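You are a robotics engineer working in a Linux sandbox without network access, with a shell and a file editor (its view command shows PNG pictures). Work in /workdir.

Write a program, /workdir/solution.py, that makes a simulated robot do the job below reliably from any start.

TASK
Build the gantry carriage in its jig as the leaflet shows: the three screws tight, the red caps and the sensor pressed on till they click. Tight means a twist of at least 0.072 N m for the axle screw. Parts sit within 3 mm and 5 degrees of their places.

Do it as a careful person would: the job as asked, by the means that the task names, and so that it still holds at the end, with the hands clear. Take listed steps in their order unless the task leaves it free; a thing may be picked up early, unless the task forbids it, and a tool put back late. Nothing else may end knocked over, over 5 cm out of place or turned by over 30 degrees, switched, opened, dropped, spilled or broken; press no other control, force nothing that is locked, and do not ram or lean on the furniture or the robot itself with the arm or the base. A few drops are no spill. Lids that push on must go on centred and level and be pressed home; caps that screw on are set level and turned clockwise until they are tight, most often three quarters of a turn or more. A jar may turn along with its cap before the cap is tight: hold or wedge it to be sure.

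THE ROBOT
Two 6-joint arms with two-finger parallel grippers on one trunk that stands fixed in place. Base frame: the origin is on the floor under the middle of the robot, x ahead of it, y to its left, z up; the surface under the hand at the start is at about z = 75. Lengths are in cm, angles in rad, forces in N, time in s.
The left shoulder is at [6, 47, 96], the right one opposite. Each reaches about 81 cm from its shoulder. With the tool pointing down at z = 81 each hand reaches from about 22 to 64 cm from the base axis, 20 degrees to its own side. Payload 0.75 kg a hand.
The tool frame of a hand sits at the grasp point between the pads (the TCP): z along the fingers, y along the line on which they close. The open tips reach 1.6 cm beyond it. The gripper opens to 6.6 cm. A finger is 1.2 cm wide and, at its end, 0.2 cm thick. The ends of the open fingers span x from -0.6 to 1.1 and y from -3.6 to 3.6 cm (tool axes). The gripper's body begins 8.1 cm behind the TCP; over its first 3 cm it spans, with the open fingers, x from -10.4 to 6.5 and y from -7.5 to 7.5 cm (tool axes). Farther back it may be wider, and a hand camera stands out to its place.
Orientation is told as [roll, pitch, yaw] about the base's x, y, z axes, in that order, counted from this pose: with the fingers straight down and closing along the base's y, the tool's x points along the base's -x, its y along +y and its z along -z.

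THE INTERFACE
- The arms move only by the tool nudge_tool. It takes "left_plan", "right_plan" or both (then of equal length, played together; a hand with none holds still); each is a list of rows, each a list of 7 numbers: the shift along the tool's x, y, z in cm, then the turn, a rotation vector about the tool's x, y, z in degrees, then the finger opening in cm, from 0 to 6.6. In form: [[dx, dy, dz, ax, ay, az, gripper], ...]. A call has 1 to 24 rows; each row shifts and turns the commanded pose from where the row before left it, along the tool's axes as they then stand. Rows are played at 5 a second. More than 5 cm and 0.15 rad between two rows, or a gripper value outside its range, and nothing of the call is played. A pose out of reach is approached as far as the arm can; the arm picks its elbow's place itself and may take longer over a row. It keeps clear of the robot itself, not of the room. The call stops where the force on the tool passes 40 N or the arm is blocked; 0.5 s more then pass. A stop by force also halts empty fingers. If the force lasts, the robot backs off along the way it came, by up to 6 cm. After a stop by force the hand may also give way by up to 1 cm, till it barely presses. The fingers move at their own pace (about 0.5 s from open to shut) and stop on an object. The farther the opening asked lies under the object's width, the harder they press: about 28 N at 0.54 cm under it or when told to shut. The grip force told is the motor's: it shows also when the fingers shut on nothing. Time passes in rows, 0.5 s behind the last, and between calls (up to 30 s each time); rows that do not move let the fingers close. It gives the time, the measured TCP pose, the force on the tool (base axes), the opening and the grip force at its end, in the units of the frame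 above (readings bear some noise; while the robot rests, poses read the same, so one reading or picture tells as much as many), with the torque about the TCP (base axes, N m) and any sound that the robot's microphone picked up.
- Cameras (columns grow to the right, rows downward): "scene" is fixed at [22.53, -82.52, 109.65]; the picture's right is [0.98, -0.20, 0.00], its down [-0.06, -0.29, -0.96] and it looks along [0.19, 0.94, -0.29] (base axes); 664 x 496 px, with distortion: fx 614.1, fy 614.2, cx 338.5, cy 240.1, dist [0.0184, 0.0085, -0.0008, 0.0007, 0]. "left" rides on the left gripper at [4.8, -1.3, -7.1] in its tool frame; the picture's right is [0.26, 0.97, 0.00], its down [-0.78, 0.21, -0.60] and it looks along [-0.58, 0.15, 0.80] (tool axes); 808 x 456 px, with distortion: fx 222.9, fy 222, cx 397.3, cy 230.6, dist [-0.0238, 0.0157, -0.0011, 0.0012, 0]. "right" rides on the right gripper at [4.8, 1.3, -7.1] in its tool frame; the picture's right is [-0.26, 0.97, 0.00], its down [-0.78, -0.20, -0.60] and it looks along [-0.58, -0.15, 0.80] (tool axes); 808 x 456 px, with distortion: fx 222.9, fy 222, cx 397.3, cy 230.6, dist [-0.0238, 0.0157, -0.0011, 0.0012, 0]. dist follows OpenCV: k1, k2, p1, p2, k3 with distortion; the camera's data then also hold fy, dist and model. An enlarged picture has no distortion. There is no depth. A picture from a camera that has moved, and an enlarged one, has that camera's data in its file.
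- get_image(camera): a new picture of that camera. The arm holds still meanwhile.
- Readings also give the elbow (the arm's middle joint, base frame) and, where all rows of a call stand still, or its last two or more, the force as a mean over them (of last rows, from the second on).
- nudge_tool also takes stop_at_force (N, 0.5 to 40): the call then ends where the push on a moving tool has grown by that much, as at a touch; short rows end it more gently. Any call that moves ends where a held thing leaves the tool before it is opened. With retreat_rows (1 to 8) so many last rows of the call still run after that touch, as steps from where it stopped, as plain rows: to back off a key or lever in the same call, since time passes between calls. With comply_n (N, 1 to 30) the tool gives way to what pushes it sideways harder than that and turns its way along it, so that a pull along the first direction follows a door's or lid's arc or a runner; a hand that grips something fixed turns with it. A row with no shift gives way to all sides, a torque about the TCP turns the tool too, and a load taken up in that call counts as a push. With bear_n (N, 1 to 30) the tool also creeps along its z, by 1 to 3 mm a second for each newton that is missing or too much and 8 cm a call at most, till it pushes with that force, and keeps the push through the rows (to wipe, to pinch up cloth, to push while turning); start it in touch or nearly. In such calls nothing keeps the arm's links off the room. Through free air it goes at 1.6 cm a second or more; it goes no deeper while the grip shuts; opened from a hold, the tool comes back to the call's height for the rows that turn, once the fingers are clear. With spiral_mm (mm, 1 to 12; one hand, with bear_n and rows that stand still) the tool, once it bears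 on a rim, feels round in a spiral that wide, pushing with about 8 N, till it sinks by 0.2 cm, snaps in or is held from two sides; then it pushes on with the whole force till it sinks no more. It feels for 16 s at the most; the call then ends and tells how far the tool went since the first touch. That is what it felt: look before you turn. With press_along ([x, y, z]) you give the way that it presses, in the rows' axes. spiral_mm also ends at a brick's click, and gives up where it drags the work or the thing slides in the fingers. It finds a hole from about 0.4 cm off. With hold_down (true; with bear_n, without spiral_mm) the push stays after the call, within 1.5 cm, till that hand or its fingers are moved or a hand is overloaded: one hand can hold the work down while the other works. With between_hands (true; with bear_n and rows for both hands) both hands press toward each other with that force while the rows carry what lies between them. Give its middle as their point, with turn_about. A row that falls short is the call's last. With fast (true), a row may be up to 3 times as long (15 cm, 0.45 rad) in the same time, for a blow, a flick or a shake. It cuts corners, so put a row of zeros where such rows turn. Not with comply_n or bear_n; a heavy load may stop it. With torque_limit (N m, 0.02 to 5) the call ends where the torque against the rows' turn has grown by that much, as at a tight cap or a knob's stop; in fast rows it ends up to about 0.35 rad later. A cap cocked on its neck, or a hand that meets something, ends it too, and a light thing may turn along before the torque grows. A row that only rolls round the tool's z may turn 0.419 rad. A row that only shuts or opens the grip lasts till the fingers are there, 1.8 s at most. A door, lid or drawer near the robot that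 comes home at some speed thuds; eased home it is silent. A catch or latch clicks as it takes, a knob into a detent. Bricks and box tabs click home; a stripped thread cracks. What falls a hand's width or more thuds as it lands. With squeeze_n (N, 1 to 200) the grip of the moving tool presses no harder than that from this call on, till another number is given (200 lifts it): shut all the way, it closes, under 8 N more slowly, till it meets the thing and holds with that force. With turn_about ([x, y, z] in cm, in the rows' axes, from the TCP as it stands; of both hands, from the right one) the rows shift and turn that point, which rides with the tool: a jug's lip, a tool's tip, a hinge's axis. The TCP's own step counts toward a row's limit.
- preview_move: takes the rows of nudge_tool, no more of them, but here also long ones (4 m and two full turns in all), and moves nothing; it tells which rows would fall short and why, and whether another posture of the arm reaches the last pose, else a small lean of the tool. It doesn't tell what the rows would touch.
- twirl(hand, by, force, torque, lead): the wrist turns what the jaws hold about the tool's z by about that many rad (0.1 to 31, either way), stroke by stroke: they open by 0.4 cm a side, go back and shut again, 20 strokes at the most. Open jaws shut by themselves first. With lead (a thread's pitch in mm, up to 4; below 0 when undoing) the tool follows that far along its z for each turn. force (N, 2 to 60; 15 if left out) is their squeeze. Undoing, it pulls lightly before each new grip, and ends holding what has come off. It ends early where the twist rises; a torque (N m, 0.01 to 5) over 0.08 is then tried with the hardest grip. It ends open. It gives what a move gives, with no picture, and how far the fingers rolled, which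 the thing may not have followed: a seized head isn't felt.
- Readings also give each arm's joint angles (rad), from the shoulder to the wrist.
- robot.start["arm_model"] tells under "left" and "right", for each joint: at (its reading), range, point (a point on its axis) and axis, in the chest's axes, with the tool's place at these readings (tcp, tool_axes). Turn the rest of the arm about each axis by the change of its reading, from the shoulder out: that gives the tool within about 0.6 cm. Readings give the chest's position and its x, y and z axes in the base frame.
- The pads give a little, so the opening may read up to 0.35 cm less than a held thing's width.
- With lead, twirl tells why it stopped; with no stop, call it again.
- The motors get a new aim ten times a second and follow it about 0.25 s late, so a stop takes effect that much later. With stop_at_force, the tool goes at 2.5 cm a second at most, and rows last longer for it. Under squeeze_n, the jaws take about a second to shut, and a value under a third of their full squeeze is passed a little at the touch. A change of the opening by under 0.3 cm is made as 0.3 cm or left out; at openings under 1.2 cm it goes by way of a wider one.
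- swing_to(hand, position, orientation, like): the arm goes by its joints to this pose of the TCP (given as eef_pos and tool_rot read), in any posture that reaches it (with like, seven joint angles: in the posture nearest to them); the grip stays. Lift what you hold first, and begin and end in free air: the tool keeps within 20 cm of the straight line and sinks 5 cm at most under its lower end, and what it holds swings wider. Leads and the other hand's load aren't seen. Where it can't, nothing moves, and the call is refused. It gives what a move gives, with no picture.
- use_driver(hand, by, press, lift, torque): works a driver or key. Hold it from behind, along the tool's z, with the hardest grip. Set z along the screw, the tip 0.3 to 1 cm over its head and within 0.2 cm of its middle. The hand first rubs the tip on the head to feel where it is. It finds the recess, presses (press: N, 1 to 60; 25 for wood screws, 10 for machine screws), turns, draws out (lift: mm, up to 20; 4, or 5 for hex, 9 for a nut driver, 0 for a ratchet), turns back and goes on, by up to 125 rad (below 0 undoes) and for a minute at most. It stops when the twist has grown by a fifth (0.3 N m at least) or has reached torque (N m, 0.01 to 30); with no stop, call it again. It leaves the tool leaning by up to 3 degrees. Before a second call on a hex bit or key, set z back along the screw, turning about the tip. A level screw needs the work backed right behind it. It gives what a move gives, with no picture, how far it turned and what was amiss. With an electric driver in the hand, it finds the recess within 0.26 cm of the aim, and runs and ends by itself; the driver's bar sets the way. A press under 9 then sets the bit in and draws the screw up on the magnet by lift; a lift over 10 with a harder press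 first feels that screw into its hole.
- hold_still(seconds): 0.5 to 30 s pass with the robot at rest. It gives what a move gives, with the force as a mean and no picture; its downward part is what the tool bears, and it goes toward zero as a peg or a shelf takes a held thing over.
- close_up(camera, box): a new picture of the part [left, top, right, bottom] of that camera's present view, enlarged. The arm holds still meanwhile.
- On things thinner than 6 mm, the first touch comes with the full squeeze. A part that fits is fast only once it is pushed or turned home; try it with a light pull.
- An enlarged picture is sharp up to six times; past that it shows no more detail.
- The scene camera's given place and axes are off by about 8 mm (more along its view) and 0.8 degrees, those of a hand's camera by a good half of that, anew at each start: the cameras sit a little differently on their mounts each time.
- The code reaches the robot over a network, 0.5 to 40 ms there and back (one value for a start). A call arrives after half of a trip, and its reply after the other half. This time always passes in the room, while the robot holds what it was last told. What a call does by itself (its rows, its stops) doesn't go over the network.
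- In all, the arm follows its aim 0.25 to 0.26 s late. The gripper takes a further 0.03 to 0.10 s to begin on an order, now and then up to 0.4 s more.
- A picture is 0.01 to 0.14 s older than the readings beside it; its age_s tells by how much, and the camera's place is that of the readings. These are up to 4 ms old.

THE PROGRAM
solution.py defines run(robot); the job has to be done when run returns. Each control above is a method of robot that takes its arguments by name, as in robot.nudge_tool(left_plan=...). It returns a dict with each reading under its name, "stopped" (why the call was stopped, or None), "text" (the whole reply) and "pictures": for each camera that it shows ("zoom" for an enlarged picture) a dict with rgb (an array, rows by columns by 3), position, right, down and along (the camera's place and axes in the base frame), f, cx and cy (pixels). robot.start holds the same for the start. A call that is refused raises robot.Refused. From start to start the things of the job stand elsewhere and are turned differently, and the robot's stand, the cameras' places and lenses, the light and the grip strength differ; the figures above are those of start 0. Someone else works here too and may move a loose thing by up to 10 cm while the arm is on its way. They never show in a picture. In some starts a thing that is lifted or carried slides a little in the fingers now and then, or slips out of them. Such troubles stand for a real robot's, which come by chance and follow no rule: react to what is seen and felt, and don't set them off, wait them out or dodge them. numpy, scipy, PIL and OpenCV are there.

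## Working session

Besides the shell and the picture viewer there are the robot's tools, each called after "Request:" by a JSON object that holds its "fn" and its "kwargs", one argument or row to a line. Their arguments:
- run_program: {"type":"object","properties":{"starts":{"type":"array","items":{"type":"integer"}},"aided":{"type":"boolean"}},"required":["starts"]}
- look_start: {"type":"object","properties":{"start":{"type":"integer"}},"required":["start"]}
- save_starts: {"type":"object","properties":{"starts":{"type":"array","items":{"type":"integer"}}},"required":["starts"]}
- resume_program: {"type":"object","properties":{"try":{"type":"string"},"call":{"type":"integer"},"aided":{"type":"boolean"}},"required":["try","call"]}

Start 0 reads:
time_s: 0.0
left_eef_pos: [32.88, 13.03, 101.99]
left_tool_rot: [0.017, 0.012, -0.004]
left_contact_force: [-0.5, 0.3, -0.4]
left_ft_torque: [0.03, -0.01, 0.03]
left_width: 6.6
left_grip_force: 0.1
left_joint angles: [0.901, 0.272, 0.0, 1.344, 0.0, 1.546, 0.897]
left_elbow: [14.62, 36.21, 123.29]
right_eef_pos: [33.02, -12.52, 104.47]
right_tool_rot: [-0.019, 0.014, 0.003]
right_contact_force: [0.8, -1.0, -0.8]
right_ft_torque: [0.01, 0.04, 0.01]
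right_width: 6.6
right_grip_force: 0.0
right_joint angles: [0.906, 0.291, 0.0, 1.232, 0.0, 1.642, 0.901]
right_elbow: [14.8, -35.71, 123.0]
chest position: [0.01, 0.01, 96.01]
chest axes: [[1.0, 0.0, 0.0], [0.0, 1.0, 0.0], [0.0, 0.0, 1.0]]
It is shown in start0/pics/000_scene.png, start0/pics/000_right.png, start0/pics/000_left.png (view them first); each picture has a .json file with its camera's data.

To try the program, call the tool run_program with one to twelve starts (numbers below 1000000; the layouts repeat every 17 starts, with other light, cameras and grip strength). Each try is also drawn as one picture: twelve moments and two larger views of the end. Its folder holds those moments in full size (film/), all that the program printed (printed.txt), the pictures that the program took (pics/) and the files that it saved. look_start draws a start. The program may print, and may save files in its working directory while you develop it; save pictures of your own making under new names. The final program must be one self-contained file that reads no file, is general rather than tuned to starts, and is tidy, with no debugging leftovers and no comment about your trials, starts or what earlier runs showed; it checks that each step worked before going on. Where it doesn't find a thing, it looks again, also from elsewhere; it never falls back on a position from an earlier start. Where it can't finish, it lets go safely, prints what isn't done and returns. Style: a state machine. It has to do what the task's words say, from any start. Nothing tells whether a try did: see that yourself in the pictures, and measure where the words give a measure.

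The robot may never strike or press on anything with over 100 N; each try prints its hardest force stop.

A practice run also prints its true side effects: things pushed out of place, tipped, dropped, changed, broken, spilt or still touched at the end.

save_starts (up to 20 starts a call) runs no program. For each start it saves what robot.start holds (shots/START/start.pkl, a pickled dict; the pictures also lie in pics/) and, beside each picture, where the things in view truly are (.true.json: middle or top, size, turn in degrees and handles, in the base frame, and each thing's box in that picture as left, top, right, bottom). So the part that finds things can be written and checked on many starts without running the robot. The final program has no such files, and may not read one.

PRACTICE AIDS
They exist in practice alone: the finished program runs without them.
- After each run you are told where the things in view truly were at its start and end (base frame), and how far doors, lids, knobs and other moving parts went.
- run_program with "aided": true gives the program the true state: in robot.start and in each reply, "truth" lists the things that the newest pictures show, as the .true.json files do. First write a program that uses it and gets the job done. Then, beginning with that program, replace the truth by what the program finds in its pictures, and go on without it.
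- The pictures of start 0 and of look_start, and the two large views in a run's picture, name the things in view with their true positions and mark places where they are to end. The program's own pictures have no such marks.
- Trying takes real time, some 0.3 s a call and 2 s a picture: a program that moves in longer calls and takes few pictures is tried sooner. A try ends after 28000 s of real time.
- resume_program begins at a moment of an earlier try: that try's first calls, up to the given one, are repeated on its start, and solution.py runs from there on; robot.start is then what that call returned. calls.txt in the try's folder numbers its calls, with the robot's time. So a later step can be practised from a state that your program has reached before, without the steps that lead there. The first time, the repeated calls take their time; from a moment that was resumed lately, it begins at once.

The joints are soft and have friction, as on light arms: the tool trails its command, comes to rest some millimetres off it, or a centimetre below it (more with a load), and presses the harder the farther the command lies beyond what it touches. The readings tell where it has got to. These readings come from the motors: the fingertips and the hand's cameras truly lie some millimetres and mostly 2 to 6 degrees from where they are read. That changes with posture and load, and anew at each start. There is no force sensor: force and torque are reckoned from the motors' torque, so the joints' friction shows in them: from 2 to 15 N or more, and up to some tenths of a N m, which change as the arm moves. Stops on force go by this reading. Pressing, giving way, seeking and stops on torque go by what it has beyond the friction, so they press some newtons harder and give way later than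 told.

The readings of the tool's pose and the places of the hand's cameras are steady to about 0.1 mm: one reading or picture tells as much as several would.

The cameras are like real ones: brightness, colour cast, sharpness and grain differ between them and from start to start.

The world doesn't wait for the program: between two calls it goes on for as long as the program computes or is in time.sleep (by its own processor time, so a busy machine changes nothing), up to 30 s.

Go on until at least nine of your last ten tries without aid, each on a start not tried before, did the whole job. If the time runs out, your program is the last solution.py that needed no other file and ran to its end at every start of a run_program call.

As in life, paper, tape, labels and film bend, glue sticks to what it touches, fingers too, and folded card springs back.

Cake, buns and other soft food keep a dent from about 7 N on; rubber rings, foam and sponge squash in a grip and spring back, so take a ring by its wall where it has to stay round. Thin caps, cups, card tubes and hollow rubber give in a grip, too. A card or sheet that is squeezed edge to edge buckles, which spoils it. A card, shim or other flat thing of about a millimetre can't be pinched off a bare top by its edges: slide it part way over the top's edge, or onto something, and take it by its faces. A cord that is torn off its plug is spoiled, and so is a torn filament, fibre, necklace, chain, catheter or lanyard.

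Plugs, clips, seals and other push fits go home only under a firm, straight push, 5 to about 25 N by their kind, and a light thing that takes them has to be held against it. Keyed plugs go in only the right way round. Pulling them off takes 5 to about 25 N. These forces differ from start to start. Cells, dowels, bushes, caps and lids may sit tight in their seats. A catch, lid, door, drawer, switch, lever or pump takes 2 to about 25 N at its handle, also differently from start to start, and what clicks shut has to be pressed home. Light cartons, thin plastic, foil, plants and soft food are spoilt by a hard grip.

```bash
cd /workdir; ls -laR . | head -50; cat start0/pics/*.json; nproc; free -g
```

```text
.:
total 16
drwxr-xr-x  4 agent agent 4096 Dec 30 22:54 .
drwxr-xr-x 22 root  root  4096 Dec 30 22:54 ..
drwxr-xr-x  2 agent agent 4096 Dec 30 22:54 pics
drwxr-xr-x  3 agent agent 4096 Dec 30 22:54 start0

./pics:
total 8
drwxr-xr-x 2 agent agent 4096 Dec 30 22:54 .
drwxr-xr-x 4 agent agent 4096 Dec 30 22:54 ..

./start0:
total 12
drwxr-xr-x 3 agent agent 4096 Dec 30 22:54 .
drwxr-xr-x 4 agent agent 4096 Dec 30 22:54 ..
drwxr-xr-x 2 agent agent 4096 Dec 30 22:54 pics

./start0/pics:
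total 1536
drwxr-xr-x 2 agent agent   4096 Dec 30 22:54 .
drwxr-xr-x 3 agent agent   4096 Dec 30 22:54 ..
-rw-r--r-- 1 agent agent    275 Jan  1  1970 000_left.json
-rw-r--r-- 1 agent agent 489762 Jan  1  1970 000_left.png
-rw-r--r-- 1 agent agent    277 Jan  1  1970 000_right.json
-rw-r--r-- 1 agent agent 550633 Jan  1  1970 000_right.png
-rw-r--r-- 1 agent agent    275 Jan  1  1970 000_scene.json
-rw-r--r-- 1 agent agent 506781 Jan  1  1970 000_scene.png
{"position": [28.22, 11.71, 109.24], "right": [-0.2524, 0.9675, 0.0192], "down": [0.7836, 0.1927, 0.5906], "along": [0.5677, 0.1641, -0.8067], "f": 222.9, "cx": 397.3, "cy": 230.6, "fy": 222.0, "dist": [-0.0238, 0.0157, -0.0011, 0.0012, 0], "model": "radial", "age_s": 0.046}{"position": [28.51, -11.18, 111.63], "right": [0.2521, 0.9675, -0.0216], "down": [0.7842, -0.1912, 0.5903], "along": [0.567, -0.1657, -0.8069], "f": 222.9, "cx": 397.3, "cy": 230.6, "fy": 222.0, "dist": [-0.0238, 0.0157, -0.0011, 0.0012, 0], "model": "radial", "age_s": 0.038}{"position": [22.53, -82.52, 109.65], "right": [0.9797, -0.2005, 0.0], "down": [-0.0589, -0.2876, -0.9559], "along": [0.1916, 0.9365, -0.2936], "f": 614.1, "cx": 338.5, "cy": 240.1, "fy": 614.2, "dist": [0.0184, 0.0085, -0.0008, 0.0007, 0], "model": "radial", "age_s": 0.036}2
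               total        used        free      shared  buff/cache   available
Mem:               3           0           3           0           0           3
Swap:              0           0           0
```

View /workdir/start0/pics/000_scene.png

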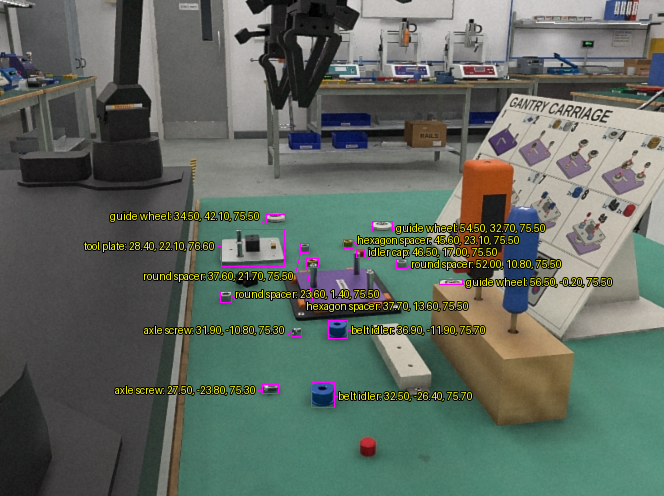

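View /workdir/start0/pics/000_right.png

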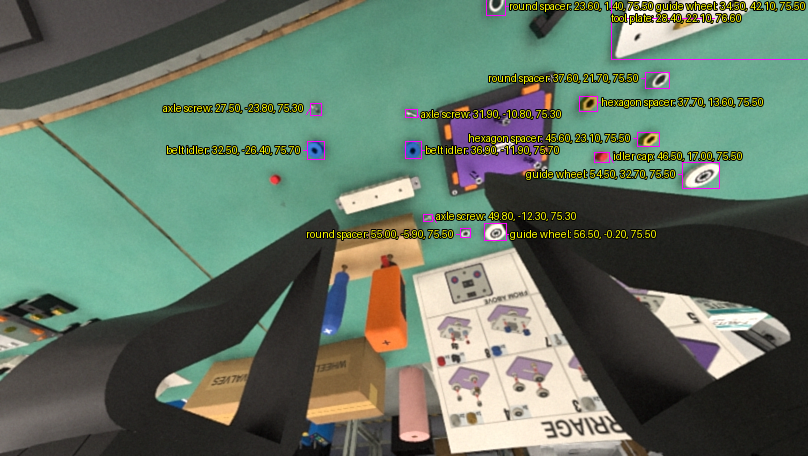

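View /workdir/start0/pics/000_left.png

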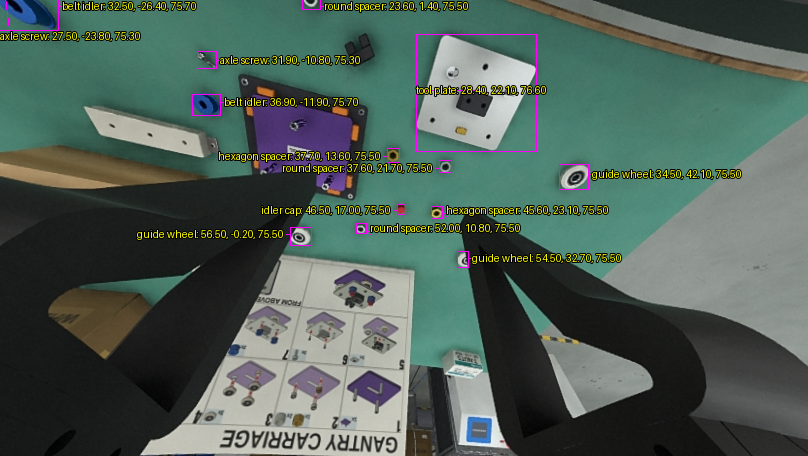

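Request:
{"fn": "save_starts", "kwargs": {
  "starts": [0,1,2,3,4,5,6,7,8,9,10,11,12,13,14,15,16]
}}

```text
shots/0: start.pkl, pics/000_scene.true.json, pics/000_right.true.json, pics/000_left.true.json
shots/1: start.pkl, pics/000_scene.true.json, pics/000_right.true.json, pics/000_left.true.json
shots/2: start.pkl, pics/000_scene.true.json, pics/000_right.true.json, pics/000_left.true.json
shots/3: start.pkl, pics/000_scene.true.json, pics/000_right.true.json, pics/000_left.true.json
shots/4: start.pkl, pics/000_scene.true.json, pics/000_right.true.json, pics/000_left.true.json
shots/5: start.pkl, pics/000_scene.true.json, pics/000_right.true.json, pics/000_left.true.json
shots/6: start.pkl, pics/000_scene.true.json, pics/000_right.true.json, pics/000_left.true.json
shots/7: start.pkl, pics/000_scene.true.json, pics/000_right.true.json, pics/000_left.true.json
shots/8: start.pkl, pics/000_scene.true.json, pics/000_right.true.json, pics/000_left.true.json
shots/9: start.pkl, pics/000_scene.true.json, pics/000_right.true.json, pics/000_left.true.json
shots/10: start.pkl, pics/000_scene.true.json, pics/000_right.true.json, pics/000_left.true.json
shots/11: start.pkl, pics/000_scene.true.json, pics/000_right.true.json, pics/000_left.true.json
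shots/12: start.pkl, pics/000_scene.true.json, pics/000_right.true.json, pics/000_left.true.json
shots/13: start.pkl, pics/000_scene.true.json, pics/000_right.true.json, pics/000_left.true.json
shots/14: start.pkl, pics/000_scene.true.json, pics/000_right.true.json, pics/000_left.true.json
shots/15: start.pkl, pics/000_scene.true.json, pics/000_right.true.json, pics/000_left.true.json
shots/16: start.pkl, pics/000_scene.true.json, pics/000_right.true.json, pics/000_left.true.json
```

```bash
cd /workdir; ls -la shots/0 shots/0/pics; cat shots/0/pics/000_scene.true.json; echo; cat shots/0/pics/000_right.true.json; echo; python3 -c "
import pickle
d=pickle.load(open('shots/0/start.pkl','rb'))
for k,v in d.items():
    if k=='pictures':
        for c,p in v.items():
            print(c,{kk:(vv if kk!='rgb' else vv.shape) for kk,vv in p.items()})
    else: print(k,':',v)
"; python3 -V; python3 -c "import cv2,scipy,numpy;print(cv2.__version__,scipy.__version__,numpy.__version__)"; pip list 2>/dev/null
```

```text
shots/0:
total 3144
drwxr-xr-x  3 agent agent    4096 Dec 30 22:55 .
drwxr-xr-x 19 agent agent    4096 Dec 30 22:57 ..
drwxr-xr-x  2 agent agent    4096 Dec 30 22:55 pics
-rw-r--r--  1 agent agent 3203679 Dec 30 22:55 start.pkl

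shots/0/pics:
total 1552
drwxr-xr-x 2 agent agent   4096 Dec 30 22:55 .
drwxr-xr-x 3 agent agent   4096 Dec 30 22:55 ..
-rw-r--r-- 1 agent agent    275 Jan  1  1970 000_left.json
-rw-r--r-- 1 agent agent 487688 Jan  1  1970 000_left.png
-rw-r--r-- 1 agent agent   2559 Jan  1  1970 000_left.true.json
-rw-r--r-- 1 agent agent    277 Jan  1  1970 000_right.json
-rw-r--r-- 1 agent agent 552829 Jan  1  1970 000_right.png
-rw-r--r-- 1 agent agent   2593 Jan  1  1970 000_right.true.json
-rw-r--r-- 1 agent agent    275 Jan  1  1970 000_scene.json
-rw-r--r-- 1 agent agent 511585 Jan  1  1970 000_scene.png
-rw-r--r-- 1 agent agent   2568 Jan  1  1970 000_scene.true.json
{"time_s": 0.0, "things": [{"name": "round spacer", "centre": [55.0, -5.9, 75.5], "size": [1.6, 1.6, 1.0], "yaw": -25.0, "tilt": 0, "foot_top_z": [75.0, 76.0]}, {"name": "round spacer", "centre": [23.6, 1.4, 75.5], "size": [1.6, 1.6, 1.0], "yaw": 62.0, "tilt": 0, "foot_top_z": [75.0, 76.0], "box": [220, 291, 231, 302]}, {"name": "hexagon spacer", "centre": [45.6, 23.1, 75.5], "size": [2.0, 1.7, 1.0], "yaw": 127.0, "tilt": 0, "foot_top_z": [75.0, 76.0], "box": [343, 239, 353, 248]}, {"name": "round spacer", "centre": [52.0, 10.8, 75.5], "size": [1.6, 1.6, 1.0], "yaw": 9.0, "tilt": 0, "foot_top_z": [75.0, 76.0], "box": [396, 259, 407, 268]}, {"name": "round spacer", "centre": [37.6, 21.7, 75.5], "size": [1.6, 1.6, 1.0], "yaw": -128.0, "tilt": 0, "foot_top_z": [75.0, 76.0], "box": [300, 243, 309, 252]}, {"name": "hexagon spacer", "centre": [37.7, 13.6, 75.5], "size": [2.0, 1.7, 1.0], "yaw": -111.0, "tilt": 0, "foot_top_z": [75.0, 76.0], "box": [306, 258, 318, 267]}, {"name": "guide wheel", "centre": [56.5, -0.2, 75.5], "size": [3.9, 3.9, 1.1], "yaw": 72.0, "tilt": 0, "foot_top_z": [75.0, 76.1], "box": [439, 279, 462,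 284]}, {"name": "guide wheel", "centre": [54.5, 32.7, 75.5], "size": [3.9, 3.9, 1.1], "yaw": 161.0, "tilt": 0, "foot_top_z": [75.0, 76.1], "box": [372, 221, 392, 231]}, {"name": "guide wheel", "centre": [34.5, 42.1, 75.5], "size": [3.9, 3.9, 1.1], "yaw": 52.0, "tilt": 0, "foot_top_z": [75.0, 76.1], "box": [266, 214, 285, 223]}, {"name": "tool plate", "centre": [28.4, 22.1, 76.6], "size": [12.4, 10.4, 3.1], "yaw": -91.0, "tilt": 0, "foot_top_z": [75.0, 78.1], "box": [221, 229, 284, 266]}, {"name": "belt idler", "centre": [32.5, -26.4, 75.7], "size": [2.4, 2.4, 1.4], "yaw": -123.0, "tilt": 0, "foot_top_z": [75.0, 76.4], "box": [311, 382, 334, 407]}, {"name": "belt idler", "centre": [36.9, -11.9, 75.7], "size": [2.4, 2.4, 1.4], "yaw": 161.0, "tilt": 0, "foot_top_z": [75.0, 76.4], "box": [328, 320, 347, 338]}, {"name": "axle screw", "centre": [49.8, -12.3, 75.3], "size": [0.9, 0.9, 1.6], "yaw": -17.0, "tilt": 78, "foot_top_z": [74.6, 76.1]}, {"name": "axle screw", "centre": [31.9, -10.8, 75.3], "size": [0.9, 0.9, 1.6], "yaw": 104.0, "tilt": 78, "foot_top_z": [74.6, 76.1], "box": [291, 327, 301, 336]}, {"name": "axle screw", "centre": [27.5, -23.8, 75.3], "size": [0.9, 0.9, 1.6], "yaw": -41.0, "tilt": 78, "foot_top_z": [74.6, 76.1], "box": [262, 384, 278, 393]}, {"name": "idler cap", "centre": [46.5, 17.0, 75.5], "size": [1.4, 1.4, 1.1], "yaw": 5.0, "tilt": 0, "foot_top_z": [75.0, 76.1], "box": [356, 249, 364, 257]}]}
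{"time_s": 0.0, "things": [{"name": "round spacer", "centre": [55.0, -5.9, 75.5], "size": [1.6, 1.6, 1.0], "yaw": -25.0, "tilt": 0, "foot_top_z": [75.0, 76.0], "box": [460, 228, 470, 237]}, {"name": "round spacer", "centre": [23.6, 1.4, 75.5], "size": [1.6, 1.6, 1.0], "yaw": 62.0, "tilt": 0, "foot_top_z": [75.0, 76.0], "box": [486, -9, 505, 15]}, {"name": "hexagon spacer", "centre": [45.6, 23.1, 75.5], "size": [2.0, 1.7, 1.0], "yaw": 127.0, "tilt": 0, "foot_top_z": [75.0, 76.0], "box": [637, 132, 659, 146]}, {"name": "round spacer", "centre": [52.0, 10.8, 75.5], "size": [1.6, 1.6, 1.0], "yaw": 9.0, "tilt": 0, "foot_top_z": [75.0, 76.0]}, {"name": "round spacer", "centre": [37.6, 21.7, 75.5], "size": [1.6, 1.6, 1.0], "yaw": -128.0, "tilt": 0, "foot_top_z": [75.0, 76.0], "box": [645, 72, 669, 88]}, {"name": "hexagon spacer", "centre": [37.7, 13.6, 75.5], "size": [2.0, 1.7, 1.0], "yaw": -111.0, "tilt": 0, "foot_top_z": [75.0, 76.0], "box": [579, 96, 597, 111]}, {"name": "guide wheel", "centre": [56.5, -0.2, 75.5], "size": [3.9, 3.9, 1.1], "yaw": 72.0, "tilt": 0, "foot_top_z": [75.0, 76.1], "box": [484, 223, 506, 240]}, {"name": "guide wheel", "centre": [54.5, 32.7, 75.5], "size": [3.9, 3.9, 1.1], "yaw": 161.0, "tilt": 0, "foot_top_z": [75.0, 76.1], "box": [682, 162, 719, 188]}, {"name": "guide wheel", "centre": [34.5, 42.1, 75.5], "size": [3.9, 3.9, 1.1], "yaw": 52.0, "tilt": 0, "foot_top_z": [75.0, 76.1], "box": [948, -166, 1134, -41]}, {"name": "tool plate", "centre": [28.4, 22.1, 76.6], "size": [12.4, 10.4, 3.1], "yaw": -91.0, "tilt": 0, "foot_top_z": [75.0, 78.1], "box": [611, -96, 817, 59]}, {"name": "belt idler", "centre": [32.5, -26.4, 75.7], "size": [2.4, 2.4, 1.4], "yaw": -123.0, "tilt": 0, "foot_top_z": [75.0, 76.4], "box": [307, 141, 324, 159]}, {"name": "belt idler",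 "centre": [36.9, -11.9, 75.7], "size": [2.4, 2.4, 1.4], "yaw": 161.0, "tilt": 0, "foot_top_z": [75.0, 76.4], "box": [405, 141, 421, 158]}, {"name": "axle screw", "centre": [49.8, -12.3, 75.3], "size": [0.9, 0.9, 1.6], "yaw": -17.0, "tilt": 78, "foot_top_z": [74.6, 76.1], "box": [423, 214, 432, 221]}, {"name": "axle screw", "centre": [31.9, -10.8, 75.3], "size": [0.9, 0.9, 1.6], "yaw": 104.0, "tilt": 78, "foot_top_z": [74.6, 76.1], "box": [405, 109, 417, 117]}, {"name": "axle screw", "centre": [27.5, -23.8, 75.3], "size": [0.9, 0.9, 1.6], "yaw": -41.0, "tilt": 78, "foot_top_z": [74.6, 76.1], "box": [310, 103, 321, 115]}, {"name": "idler cap", "centre": [46.5, 17.0, 75.5], "size": [1.4, 1.4, 1.1], "yaw": 5.0, "tilt": 0, "foot_top_z": [75.0, 76.1], "box": [594, 152, 609, 162]}]}
stopped : None
text : time_s: 0.0
left_eef_pos: [32.88, 13.03, 101.99]
left_tool_rot: [0.017, 0.012, -0.004]
left_contact_force: [-0.5, 0.3, -0.4]
left_ft_torque: [0.03, -0.01, 0.03]
left_width: 6.6
left_grip_force: 0.1
left_joint angles: [0.901, 0.272, 0.0, 1.344, 0.0, 1.546, 0.897]
left_elbow: [14.62, 36.21, 123.29]
right_eef_pos: [33.02, -12.52, 104.47]
right_tool_rot: [-0.019, 0.014, 0.003]
right_contact_force: [0.8, -1.0, -0.8]
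right_ft_torque: [0.01, 0.04, 0.01]
right_width: 6.6
right_grip_force: 0.0
right_joint angles: [0.906, 0.291, 0.0, 1.232, 0.0, 1.642, 0.901]
right_elbow: [14.8, -35.71, 123.0]
chest position: [0.01, 0.01, 96.01]
chest axes: [[1.0, 0.0, 0.0], [0.0, 1.0, 0.0], [0.0, 0.0, 1.0]]
time_s : 0.0
left_eef_pos : [32.88, 13.03, 101.99]
left_tool_rot : [0.017, 0.012, -0.004]
left_contact_force : [-0.5, 0.3, -0.4]
left_ft_torque : [0.03, -0.01, 0.03]
left_width : 6.6
left_grip_force : 0.1
left_joint angles : [0.901, 0.272, 0.0, 1.344, 0.0, 1.546, 0.897]
left_elbow : [14.62, 36.21, 123.29]
right_eef_pos : [33.02, -12.52, 104.47]
right_tool_rot : [-0.019, 0.014, 0.003]
right_contact_force : [0.8, -1.0, -0.8]
right_ft_torque : [0.01, 0.04, 0.01]
right_width : 6.6
right_grip_force : 0.0
right_joint angles : [0.906, 0.291, 0.0, 1.232, 0.0, 1.642, 0.901]
right_elbow : [14.8, -35.71, 123.0]
chest position : [0.01, 0.01, 96.01]
chest axes : [[1.0, 0.0, 0.0], [0.0, 1.0, 0.0], [0.0, 0.0, 1.0]]
scene {'position': array([ 22.53, -82.52, 109.65]), 'right': array([ 0.9797, -0.2005,  0.    ]), 'down': array([-0.0589, -0.2876, -0.9559]), 'along': array([ 0.1916,  0.9365, -0.2936]), 'f': 614.1, 'cx': 338.5, 'cy': 240.1, 'fy': 614.2, 'dist': array([ 0.0184,  0.0085, -0.0008,  0.0007,  0.    ]), 'model': 'radial', 'age_s': 0.036, 'rgb': (496, 664, 3)}
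right {'position': array([ 28.51, -11.18, 111.63]), 'right': array([ 0.2521,  0.9675, -0.0216]), 'down': array([ 0.7842, -0.1912,  0.5903]), 'along': array([ 0.567 , -0.1657, -0.8069]), 'f': 222.9, 'cx': 397.3, 'cy': 230.6, 'fy': 222.0, 'dist': array([-0.0238,  0.0157, -0.0011,  0.0012,  0.    ]), 'model': 'radial', 'age_s': 0.038, 'rgb': (456, 808, 3)}
left {'position': array([ 28.22,  11.71, 109.24]), 'right': array([-0.2524,  0.9675,  0.0192]), 'down': array([0.7836, 0.1927, 0.5906]), 'along': array([ 0.5677,  0.1641, -0.8067]), 'f': 222.9, 'cx': 397.3, 'cy': 230.6, 'fy': 222.0, 'dist': array([-0.0238,  0.0157, -0.0011,  0.0012,  0.    ]), 'model': 'radial', 'age_s': 0.046, 'rgb': (456, 808, 3)}
arm_model : {'left': {'at': [0.90111, 0.27157, 0.00017, 1.3446, 0.00035, 1.54706, 0.89692], 'range': [[-3.05433, 3.05433], [-1.81514, 1.22173], [0.0, 0.0], [0.03491, 3.10669], [-3.05433, 3.05433], [-1.8326, 2.19911], [-3.05433, 3.05433]], 'point': [[6.0, 47.0, -4.8], [6.0, 47.0, 0.0], [6.0, 47.0, 0.0], [14.56, 36.19, 27.3], [26.96, 20.53, 26.4], [33.16, 12.7, 25.95], [33.02, 12.87, 15.47]], 'axis': [[0.0, 0.0, -1.0], [0.784, 0.6208, 0.0], [0.0, 0.0, 0.0], [0.784, 0.6208, 0.0], [-0.6201, 0.7832, 0.0453], [0.784, 0.6208, -0.0003], [0.0136, -0.0167, 0.9998]], 'slides': [False, False, False, False, False, False, False], 'tcp': [32.9, 13.03, 5.98], 'tool_axes': [[-0.9999, 0.0032, 0.0129], [0.0034, 0.9999, 0.0167], [-0.0128, 0.0167, -0.9998]]}, 'right': {'at': [0.906, 0.29182, 0.0, 1.23185, -0.00017, 1.64201, 0.90076], 'range': [[-3.05433, 3.05433], [-1.81514, 1.22173], [0.0, 0.0], [0.03491, 3.10669], [-3.05433, 3.05433], [-1.8326, 2.19911], [-3.05433, 3.05433]], 'point': [[6.0, -47.0, -4.81], [6.0, -47.0, 0.0], [6.0, -47.0, 0.0], [14.84, -35.72, 27.02], [27.17, -19.99, 27.96], [33.33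, -12.13, 28.43], [33.17, -12.33, 17.96]], 'axis': [[0.0, 0.0, 1.0], [-0.7871, 0.6169, 0.0], [0.0, 0.0, 0.0], [-0.7871, 0.6169, 0.0], [0.6162, 0.7862, 0.0471], [-0.787, 0.6169, -0.0002], [-0.0147, -0.0191, -0.9997]], 'slides': [False, False, False, False, False, False, False], 'tcp': [33.04, -12.51, 8.46], 'tool_axes': [[-0.9999, -0.0043, 0.014], [-0.0045, 0.9998, -0.0191], [-0.0139, -0.0191, -0.9997]]}}
Python 3.13.15
4.12.0 1.16.1 2.3.5
```

```bash
cd /workdir; cat > solution.py <<'EOF'
import numpy as np, cv2
def sv(name, r, cam='zoom'):
    p=r['pictures'][cam]
    cv2.imwrite(name+'.png', p['rgb'][:,:,::-1])
    print(name, {k:(v if k!='rgb' else v.shape) for k,v in p.items()})
def run(robot):
    print([m for m in dir(robot) if not m.startswith('_')])
    print(robot.start.get('truth'))
    r=robot.close_up(camera='left', box=[150,240,430,456]); sv('z_left_leaf', r)
    print(r['text'])
    r=robot.close_up(camera='right', box=[400,240,640,456]); sv('z_right_leaf', r)
    r=robot.close_up(camera='scene', box=[430,90,664,300]); sv('z_scene_leaf', r)
    r=robot.close_up(camera='scene', box=[200,200,420,340]); sv('z_scene_jig', r)
    r=robot.close_up(camera='scene', box=[350,140,600,440]); sv('z_scene_drv', r)
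    r=robot.close_up(camera='left', box=[230,60,380,210]); sv('z_left_jig', r)
    r=robot.close_up(camera='left', box=[400,20,550,170]); sv('z_left_plate', r)
    r=robot.close_up(camera='left', box=[320,10,400,80]); sv('z_left_sensor', r)
    r=robot.close_up(camera='right', box=[310,160,450,360]); sv('z_right_drv', r)
EOF
```

```text
(no output)
```

Request:
{"fn": "run_program", "kwargs": {
  "starts": [0],
  "aided": true
}}

```text
start 0: the program ran to its end; ended at 0 s after 9 calls; force stops 0; side effects: none; picture: runs/002_start0/film.png
truly, at the start (base frame, cm): round spacer middle [55.0, -5.9, 75.5], turned -25.0 degrees; round spacer middle [23.6, 1.4, 75.5], turned 62.0 degrees; hexagon spacer middle [45.6, 23.1, 75.5], turned 127.0 degrees; round spacer middle [52.0, 10.8, 75.5], turned 9.0 degrees; round spacer middle [37.6, 21.7, 75.5], turned -128.0 degrees; hexagon spacer middle [37.7, 13.6, 75.5], turned -111.0 degrees; guide wheel middle [56.5, -0.2, 75.5], turned 72.0 degrees; guide wheel middle [54.5, 32.7, 75.5], turned 161.0 degrees; guide wheel middle [34.5, 42.1, 75.5], turned 52.0 degrees; tool plate middle [28.4, 22.1, 76.6], turned -91.0 degrees; belt idler middle [32.5, -26.4, 75.7], turned -123.0 degrees; belt idler middle [36.9, -11.9, 75.7], turned 161.0 degrees; axle screw middle [49.8, -12.3, 75.3], turned -17.0 degrees; axle screw middle [31.9, -10.8, 75.3], turned 104.0 degrees; axle screw middle [27.5, -23.8, 75.3], turned -41.0 degrees; idler cap middle [46.5, 17.0, 75.5], turned 5.0 degrees
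truly, at the end (base frame, cm): round spacer middle [55.0, -5.9, 75.5], turned -25.0 degrees; round spacer middle [23.6, 1.4, 75.5], turned 62.0 degrees; hexagon spacer middle [45.6, 23.1, 75.5], turned 127.0 degrees; round spacer middle [52.0, 10.8, 75.5], turned 9.0 degrees; round spacer middle [37.6, 21.7, 75.5], turned -128.0 degrees; hexagon spacer middle [37.7, 13.6, 75.5], turned -111.0 degrees; guide wheel middle [56.5, -0.2, 75.5], turned 72.0 degrees; guide wheel middle [54.5, 32.7, 75.5], turned 161.0 degrees; guide wheel middle [34.5, 42.1, 75.5], turned 52.0 degrees; tool plate middle [28.4, 22.1, 76.6], turned -91.0 degrees; belt idler middle [32.5, -26.4, 75.7], turned -123.0 degrees; belt idler middle [36.9, -11.9, 75.7], turned 161.0 degrees; axle screw middle [49.8, -12.3, 75.3], turned -17.0 degrees; axle screw middle [31.9, -10.8, 75.3], turned 104.0 degrees; axle screw middle [27.5, -23.8, 75.3], turned -41.0 degrees; idler cap middle [46.5, 17.0, 75.5], turned 5.0 degrees
.0, 'tilt': 0, 'foot_top_z': [75.0, 76.1]}]
z_left_leaf {'position': array([ 28.22,  11.71, 109.24]), 'right': array([-0.2524,  0.9675,  0.0192]), 'down': array([0.7836, 0.1927, 0.5906]), 'along': array([ 0.5677,  0.1641, -0.8067]), 'f': 462.9, 'cx': 629.0, 'cy': -19.7, 'age_s': 0.053, 'rgb': (455, 808, 3)}
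2.08 times; it has an f, cx and cy of its own
z_right_leaf {'position': array([ 28.51, -11.18, 111.63]), 'right': array([ 0.2521,  0.9675, -0.0216]), 'down': array([ 0.7842, -0.1912,  0.5903]), 'along': array([ 0.567 , -0.1657, -0.8069]), 'f': 462.5, 'cx': 149.0, 'cy': -19.6, 'age_s': 0.042, 'rgb': (455, 808, 3)}
z_scene_leaf {'position': array([ 22.53, -82.52, 109.65]), 'right': array([ 0.9797, -0.2005,  0.    ]), 'down': array([-0.0589, -0.2876, -0.9559]), 'along': array([ 0.1916,  0.9365, -0.2936]), 'f': 1459.3, 'cx': -150.1, 'cy': 355.6, 'age_s': 0.069, 'rgb': (498, 664, 3)}
z_scene_jig {'position': array([ 22.53, -82.52, 109.65]), 'right': array([ 0.9797, -0.2005,  0.    ]), 'down': array([-0.0589, -0.2876, -0.9559]), 'along': array([ 0.1916,  0.9365, -0.2936]), 'f': 1854.6, 'cx': 417.9, 'cy': 158.6, 'age_s': 0.089, 'rgb': (498, 664, 3)}
z_scene_drv {'position': array([ 22.53, -82.52, 109.65]), 'right': array([ 0.9797, -0.2005,  0.    ]), 'down': array([-0.0589, -0.2876, -0.9559]), 'along': array([ 0.1916,  0.9365, -0.2936]), 'f': 1020.8, 'cx': 106.0, 'cy': 166.1, 'age_s': 0.043, 'rgb': (498, 664, 3)}
z_left_jig {'position': array([ 28.22,  11.71, 109.24]), 'right': array([-0.2524,  0.9675,  0.0192]), 'down': array([0.7836, 0.1928, 0.5906]), 'along': array([ 0.5677,  0.1641, -0.8067]), 'f': 668.4, 'cx': 683.6, 'cy': 517.2, 'age_s': 0.049, 'rgb': (455, 808, 3)}
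z_left_plate {'position': array([ 28.22,  11.71, 109.24]), 'right': array([-0.2524,  0.9675,  0.0192]), 'down': array([0.7836, 0.1928, 0.5906]), 'along': array([ 0.5677,  0.1641, -0.8067]), 'f': 668.8, 'cx': 169.9, 'cy': 637.7, 'age_s': 0.036, 'rgb': (455, 808, 3)}
z_left_sensor {'position': array([ 28.22,  11.71, 109.24]), 'right': array([-0.2524,  0.9675,  0.0192]), 'down': array([0.7836, 0.1928, 0.5906]), 'along': array([ 0.5677,  0.1641, -0.8067]), 'f': 1438.8, 'cx': 648.0, 'cy': 1436.7, 'age_s': 0.033, 'rgb': (455, 808, 3)}
z_right_drv {'position': array([ 28.5 , -11.19, 111.64]), 'right': array([ 0.2521,  0.9675, -0.0231]), 'down': array([ 0.7848, -0.1904,  0.5897]), 'along': array([ 0.5661, -0.1668, -0.8073]), 'f': 501.0, 'cx': 443.7, 'cy': 160.0, 'age_s': 0.046, 'rgb': (455, 808, 3)}
```

```bash
cd /workdir; ls -R runs/002_start0 | head -60; head -c 3000 runs/002_start0/printed.txt; cat runs/002_start0/calls.txt
```

```text
runs/002_start0:
calls.txt
film
film.png
pics
printed.txt
solution.py
z_left_jig.png
z_left_leaf.png
z_left_plate.png
z_left_sensor.png
z_right_drv.png
z_right_leaf.png
z_scene_drv.png
z_scene_jig.png
z_scene_leaf.png

runs/002_start0/film:
00_0s.png
01_0s.png
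02_0s.png
03_0s.png
04_0s.png
05_0s.png
06_0s.png
07_0s.png
08_0s.png
09_0s.png
10_0s.png
11_0s.png

runs/002_start0/pics:
000_left.json
000_left.png
000_right.json
000_right.png
000_scene.json
000_scene.png
001_zoom.json
001_zoom.png
002_zoom.json
002_zoom.png
003_zoom.json
003_zoom.png
004_zoom.json
004_zoom.png
005_zoom.json
005_zoom.png
006_zoom.json
006_zoom.png
007_zoom.json
007_zoom.png
008_zoom.json
008_zoom.png
009_zoom.json
009_zoom.png
['Refused', 'start']
[{'name': 'round spacer', 'centre': [55.0, -5.9, 75.5], 'size': [1.6, 1.6, 1.0], 'yaw': -25.0, 'tilt': 0, 'foot_top_z': [75.0, 76.0]}, {'name': 'round spacer', 'centre': [23.6, 1.4, 75.5], 'size': [1.6, 1.6, 1.0], 'yaw': 62.0, 'tilt': 0, 'foot_top_z': [75.0, 76.0]}, {'name': 'hexagon spacer', 'centre': [45.6, 23.1, 75.5], 'size': [2.0, 1.7, 1.0], 'yaw': 127.0, 'tilt': 0, 'foot_top_z': [75.0, 76.0]}, {'name': 'round spacer', 'centre': [52.0, 10.8, 75.5], 'size': [1.6, 1.6, 1.0], 'yaw': 9.0, 'tilt': 0, 'foot_top_z': [75.0, 76.0]}, {'name': 'round spacer', 'centre': [37.6, 21.7, 75.5], 'size': [1.6, 1.6, 1.0], 'yaw': -128.0, 'tilt': 0, 'foot_top_z': [75.0, 76.0]}, {'name': 'hexagon spacer', 'centre': [37.7, 13.6, 75.5], 'size': [2.0, 1.7, 1.0], 'yaw': -111.0, 'tilt': 0, 'foot_top_z': [75.0, 76.0]}, {'name': 'guide wheel', 'centre': [56.5, -0.2, 75.5], 'size': [3.9, 3.9, 1.1], 'yaw': 72.0, 'tilt': 0, 'foot_top_z': [75.0, 76.1]}, {'name': 'guide wheel', 'centre': [54.5, 32.7, 75.5], 'size': [3.9, 3.9, 1.1], 'yaw': 161.0, 'tilt': 0, 'foot_top_z': [75.0, 76.1]}, {'name': 'guide wheel', 'centre': [34.5, 42.1, 75.5], 'size': [3.9, 3.9, 1.1], 'yaw': 52.0, 'tilt': 0, 'foot_top_z': [75.0, 76.1]}, {'name': 'tool plate', 'centre': [28.4, 22.1, 76.6], 'size': [12.4, 10.4, 3.1], 'yaw': -91.0, 'tilt': 0, 'foot_top_z': [75.0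, 78.1]}, {'name': 'belt idler', 'centre': [32.5, -26.4, 75.7], 'size': [2.4, 2.4, 1.4], 'yaw': -123.0, 'tilt': 0, 'foot_top_z': [75.0, 76.4]}, {'name': 'belt idler', 'centre': [36.9, -11.9, 75.7], 'size': [2.4, 2.4, 1.4], 'yaw': 161.0, 'tilt': 0, 'foot_top_z': [75.0, 76.4]}, {'name': 'axle screw', 'centre': [49.8, -12.3, 75.3], 'size': [0.9, 0.9, 1.6], 'yaw': -17.0, 'tilt': 78, 'foot_top_z': [74.6, 76.1]}, {'name': 'axle screw', 'centre': [31.9, -10.8, 75.3], 'size': [0.9, 0.9, 1.6], 'yaw': 104.0, 'tilt': 78, 'foot_top_z': [74.6, 76.1]}, {'name': 'axle screw', 'centre': [27.5, -23.8, 75.3], 'size': [0.9, 0.9, 1.6], 'yaw': -41.0, 'tilt': 78, 'foot_top_z': [74.6, 76.1]}, {'name': 'idler cap', 'centre': [46.5, 17.0, 75.5], 'size': [1.4, 1.4, 1.1], 'yaw': 5.0, 'tilt': 0, 'foot_top_z': [75.0, 76.1]}]
z_left_leaf {'position': array([ 28.22,  11.71, 109.24]), 'right': array([-0.2524,  0.9675,  0.0192]), 'down': array([0.7836, 0.1927, 0.5906]), 'along': array([ 0.5677,  0.1641, -0.8067]), 'f': 462.9, 'cx': 629.0, 'cy': -19.7, 'age_s': 0.053, 'rgb': (455, 808, 3)}
2.08 times; it has an f, cx and cy of its own
z_right_leaf {'position': array([ 28.51, -11.18, 111.63]), 'right': array([ 0.2521,  0.9675, -0.0216]), 'down': array([ 0.7842, -0.1912,  0.5903]), 'along': array([ 0.567 , -0.1657, -0.8069]), 'f': 462.5, 'cx': 149.0, 'cy': -19.6, 'age_s': 0.042, 'rgb': (455, 808, 3)}
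z_scene_leaf {'position': array([ 22.53, -82.52, 109.65]), 'right': array([ 0.9797, -0.2005,  0.    ]), 'down': array([-0.0589, -0.2876, -0.9559]), 'along': array([ 0.1916,  0.9365, -0.2936]), 'f': 1459.3, 'cx': -150.1, 'cy': 355.6, 'age_s': 0.069, 'rgb': (498, 61 0.0 s close_up
2 0.1 s close_up
3 0.1 s close_up
4 0.1 s close_up
5 0.1 s close_up
6 0.2 s close_up
7 0.2 s close_up
8 0.2 s close_up
9 0.2 s close_up
```

View /workdir/runs/002_start0/z_left_leaf.png

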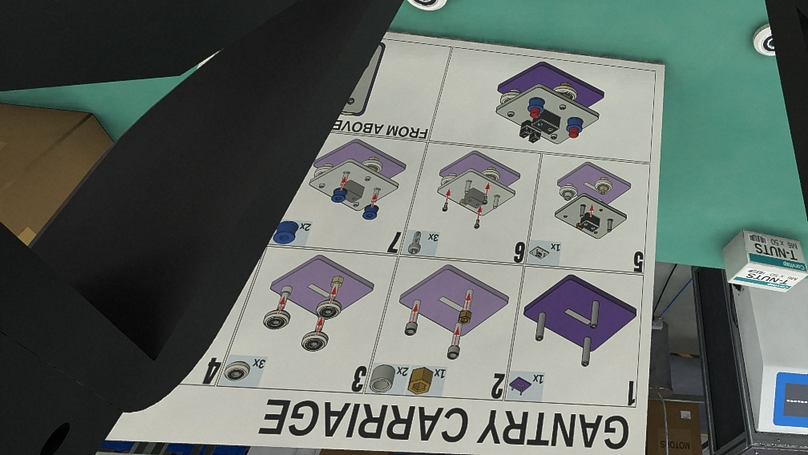

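View /workdir/runs/002_start0/z_scene_leaf.png

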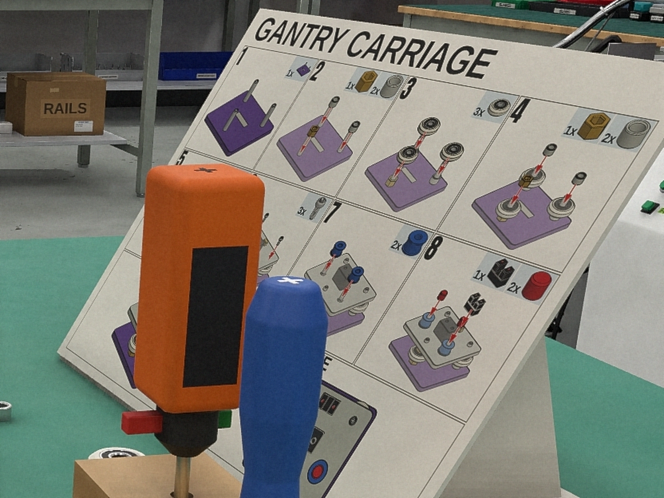

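View /workdir/runs/002_start0/z_scene_jig.png

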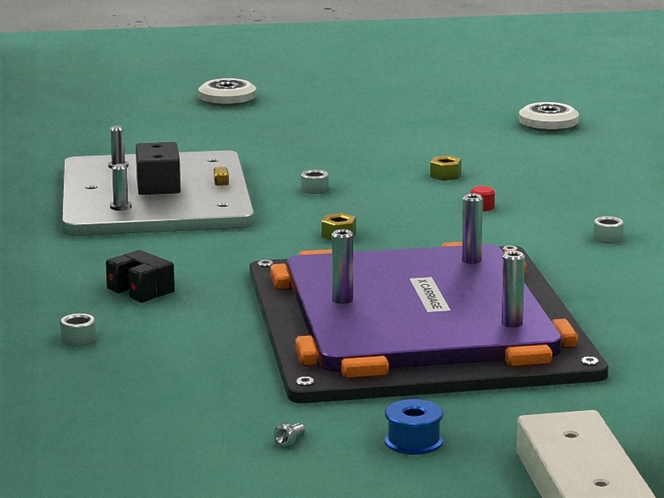

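View /workdir/runs/002_start0/z_scene_drv.png

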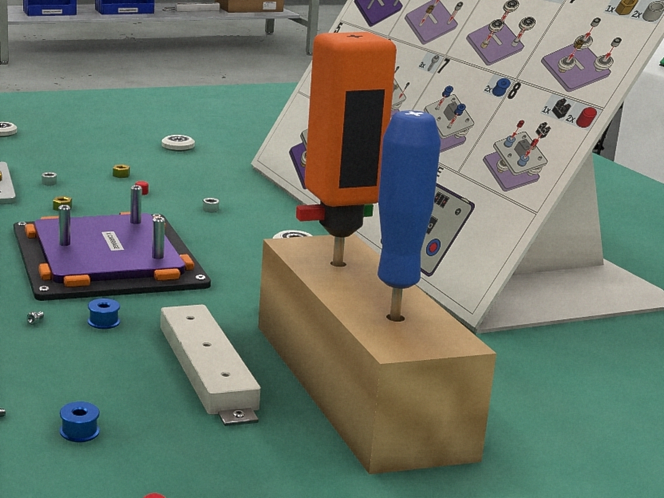

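View /workdir/runs/002_start0/film.png

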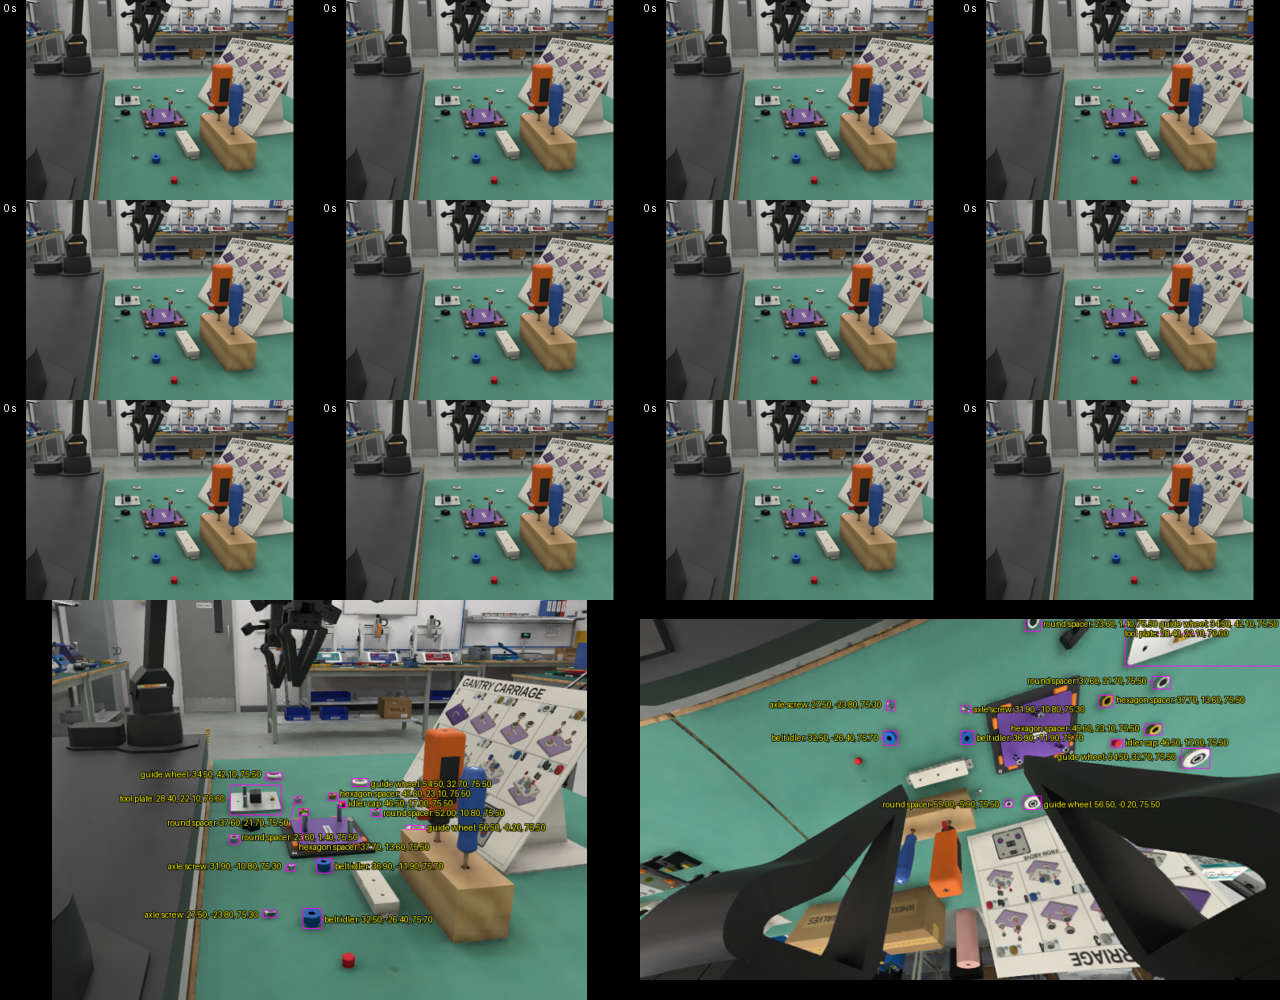

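```bash
cd /workdir; mkdir -p v; python3 -c "
import cv2,numpy as np
for k,rng in enumerate([range(0,6),range(6,12),range(12,17)]):
    ims=[cv2.imread(f'shots/{i}/pics/000_scene.png') for i in rng]
    for im,i in zip(ims,rng): cv2.putText(im,str(i),(10,30),0,1,(0,255,255),2)
    while len(ims)<6: ims.append(np.zeros_like(ims[0]))
    print([im.shape for im in ims])
    ims=[cv2.resize(im,(664,496)) for im in ims]
    cv2.imwrite(f'v/sc{k}.png',np.vstack([np.hstack(ims[:3]),np.hstack(ims[3:])]))
"
cat > solution.py <<'EOF'
import numpy as np, cv2
def sv(name, r, cam='zoom'):
    p=r['pictures'][cam]
    cv2.imwrite(name+'.png', p['rgb'][:,:,::-1])
def run(robot):
    r=robot.close_up(camera='left', box=[290,350,420,430]); sv('a1', r)
    r=robot.close_up(camera='left', box=[190,350,320,430]); sv('a2', r)
    r=robot.close_up(camera='left', box=[290,300,420,370]); sv('a3', r)
    r=robot.close_up(camera='left', box=[290,255,420,320]); sv('a4', r)
    r=robot.close_up(camera='right', box=[410,250,540,320]); sv('a5', r)
    r=robot.close_up(camera='right', box=[410,300,560,370]); sv('a6', r)
    r=robot.close_up(camera='scene', box=[554,160,664,243]); sv('a7', r)
    r=robot.close_up(camera='scene', box=[200,215,310,298]); sv('a8', r)
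    r=robot.close_up(camera='scene', box=[280,240,400,330]); sv('a9', r)
    r=robot.close_up(camera='scene', box=[440,230,560,340]); sv('a10', r)
EOF
```

```text
[(496, 664, 3), (496, 664, 3), (496, 664, 3), (496, 664, 3), (496, 664, 3), (496, 664, 3)]
[(496, 664, 3), (496, 664, 3), (496, 664, 3), (496, 664, 3), (496, 664, 3), (496, 664, 3)]
[(496, 664, 3), (496, 664, 3), (496, 664, 3), (496, 664, 3), (496, 664, 3), (496, 664, 3)]
```

Request:
{"fn": "run_program", "kwargs": {
  "starts": [0]
}}

```text
start 0: the program ran to its end; ended at 0 s after 10 calls; force stops 0; side effects: none; picture: runs/003_start0/film.png
truly, at the start (base frame, cm): round spacer middle [55.0, -5.9, 75.5], turned -25.0 degrees; round spacer middle [23.6, 1.4, 75.5], turned 62.0 degrees; hexagon spacer middle [45.6, 23.1, 75.5], turned 127.0 degrees; round spacer middle [52.0, 10.8, 75.5], turned 9.0 degrees; round spacer middle [37.6, 21.7, 75.5], turned -128.0 degrees; hexagon spacer middle [37.7, 13.6, 75.5], turned -111.0 degrees; guide wheel middle [56.5, -0.2, 75.5], turned 72.0 degrees; guide wheel middle [54.5, 32.7, 75.5], turned 161.0 degrees; guide wheel middle [34.5, 42.1, 75.5], turned 52.0 degrees; tool plate middle [28.4, 22.1, 76.6], turned -91.0 degrees; belt idler middle [32.5, -26.4, 75.7], turned -123.0 degrees; belt idler middle [36.9, -11.9, 75.7], turned 161.0 degrees; axle screw middle [49.8, -12.3, 75.3], turned -17.0 degrees; axle screw middle [31.9, -10.8, 75.3], turned 104.0 degrees; axle screw middle [27.5, -23.8, 75.3], turned -41.0 degrees; idler cap middle [46.5, 17.0, 75.5], turned 5.0 degrees
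truly, at the end (base frame, cm): round spacer middle [55.0, -5.9, 75.5], turned -25.0 degrees; round spacer middle [23.6, 1.4, 75.5], turned 62.0 degrees; hexagon spacer middle [45.6, 23.1, 75.5], turned 127.0 degrees; round spacer middle [52.0, 10.8, 75.5], turned 9.0 degrees; round spacer middle [37.6, 21.7, 75.5], turned -128.0 degrees; hexagon spacer middle [37.7, 13.6, 75.5], turned -111.0 degrees; guide wheel middle [56.5, -0.2, 75.5], turned 72.0 degrees; guide wheel middle [54.5, 32.7, 75.5], turned 161.0 degrees; guide wheel middle [34.5, 42.1, 75.5], turned 52.0 degrees; tool plate middle [28.4, 22.1, 76.6], turned -91.0 degrees; belt idler middle [32.5, -26.4, 75.7], turned -123.0 degrees; belt idler middle [36.9, -11.9, 75.7], turned 161.0 degrees; axle screw middle [49.8, -12.3, 75.3], turned -17.0 degrees; axle screw middle [31.9, -10.8, 75.3], turned 104.0 degrees; axle screw middle [27.5, -23.8, 75.3], turned -41.0 degrees; idler cap middle [46.5, 17.0, 75.5], turned 5.0 degrees
```

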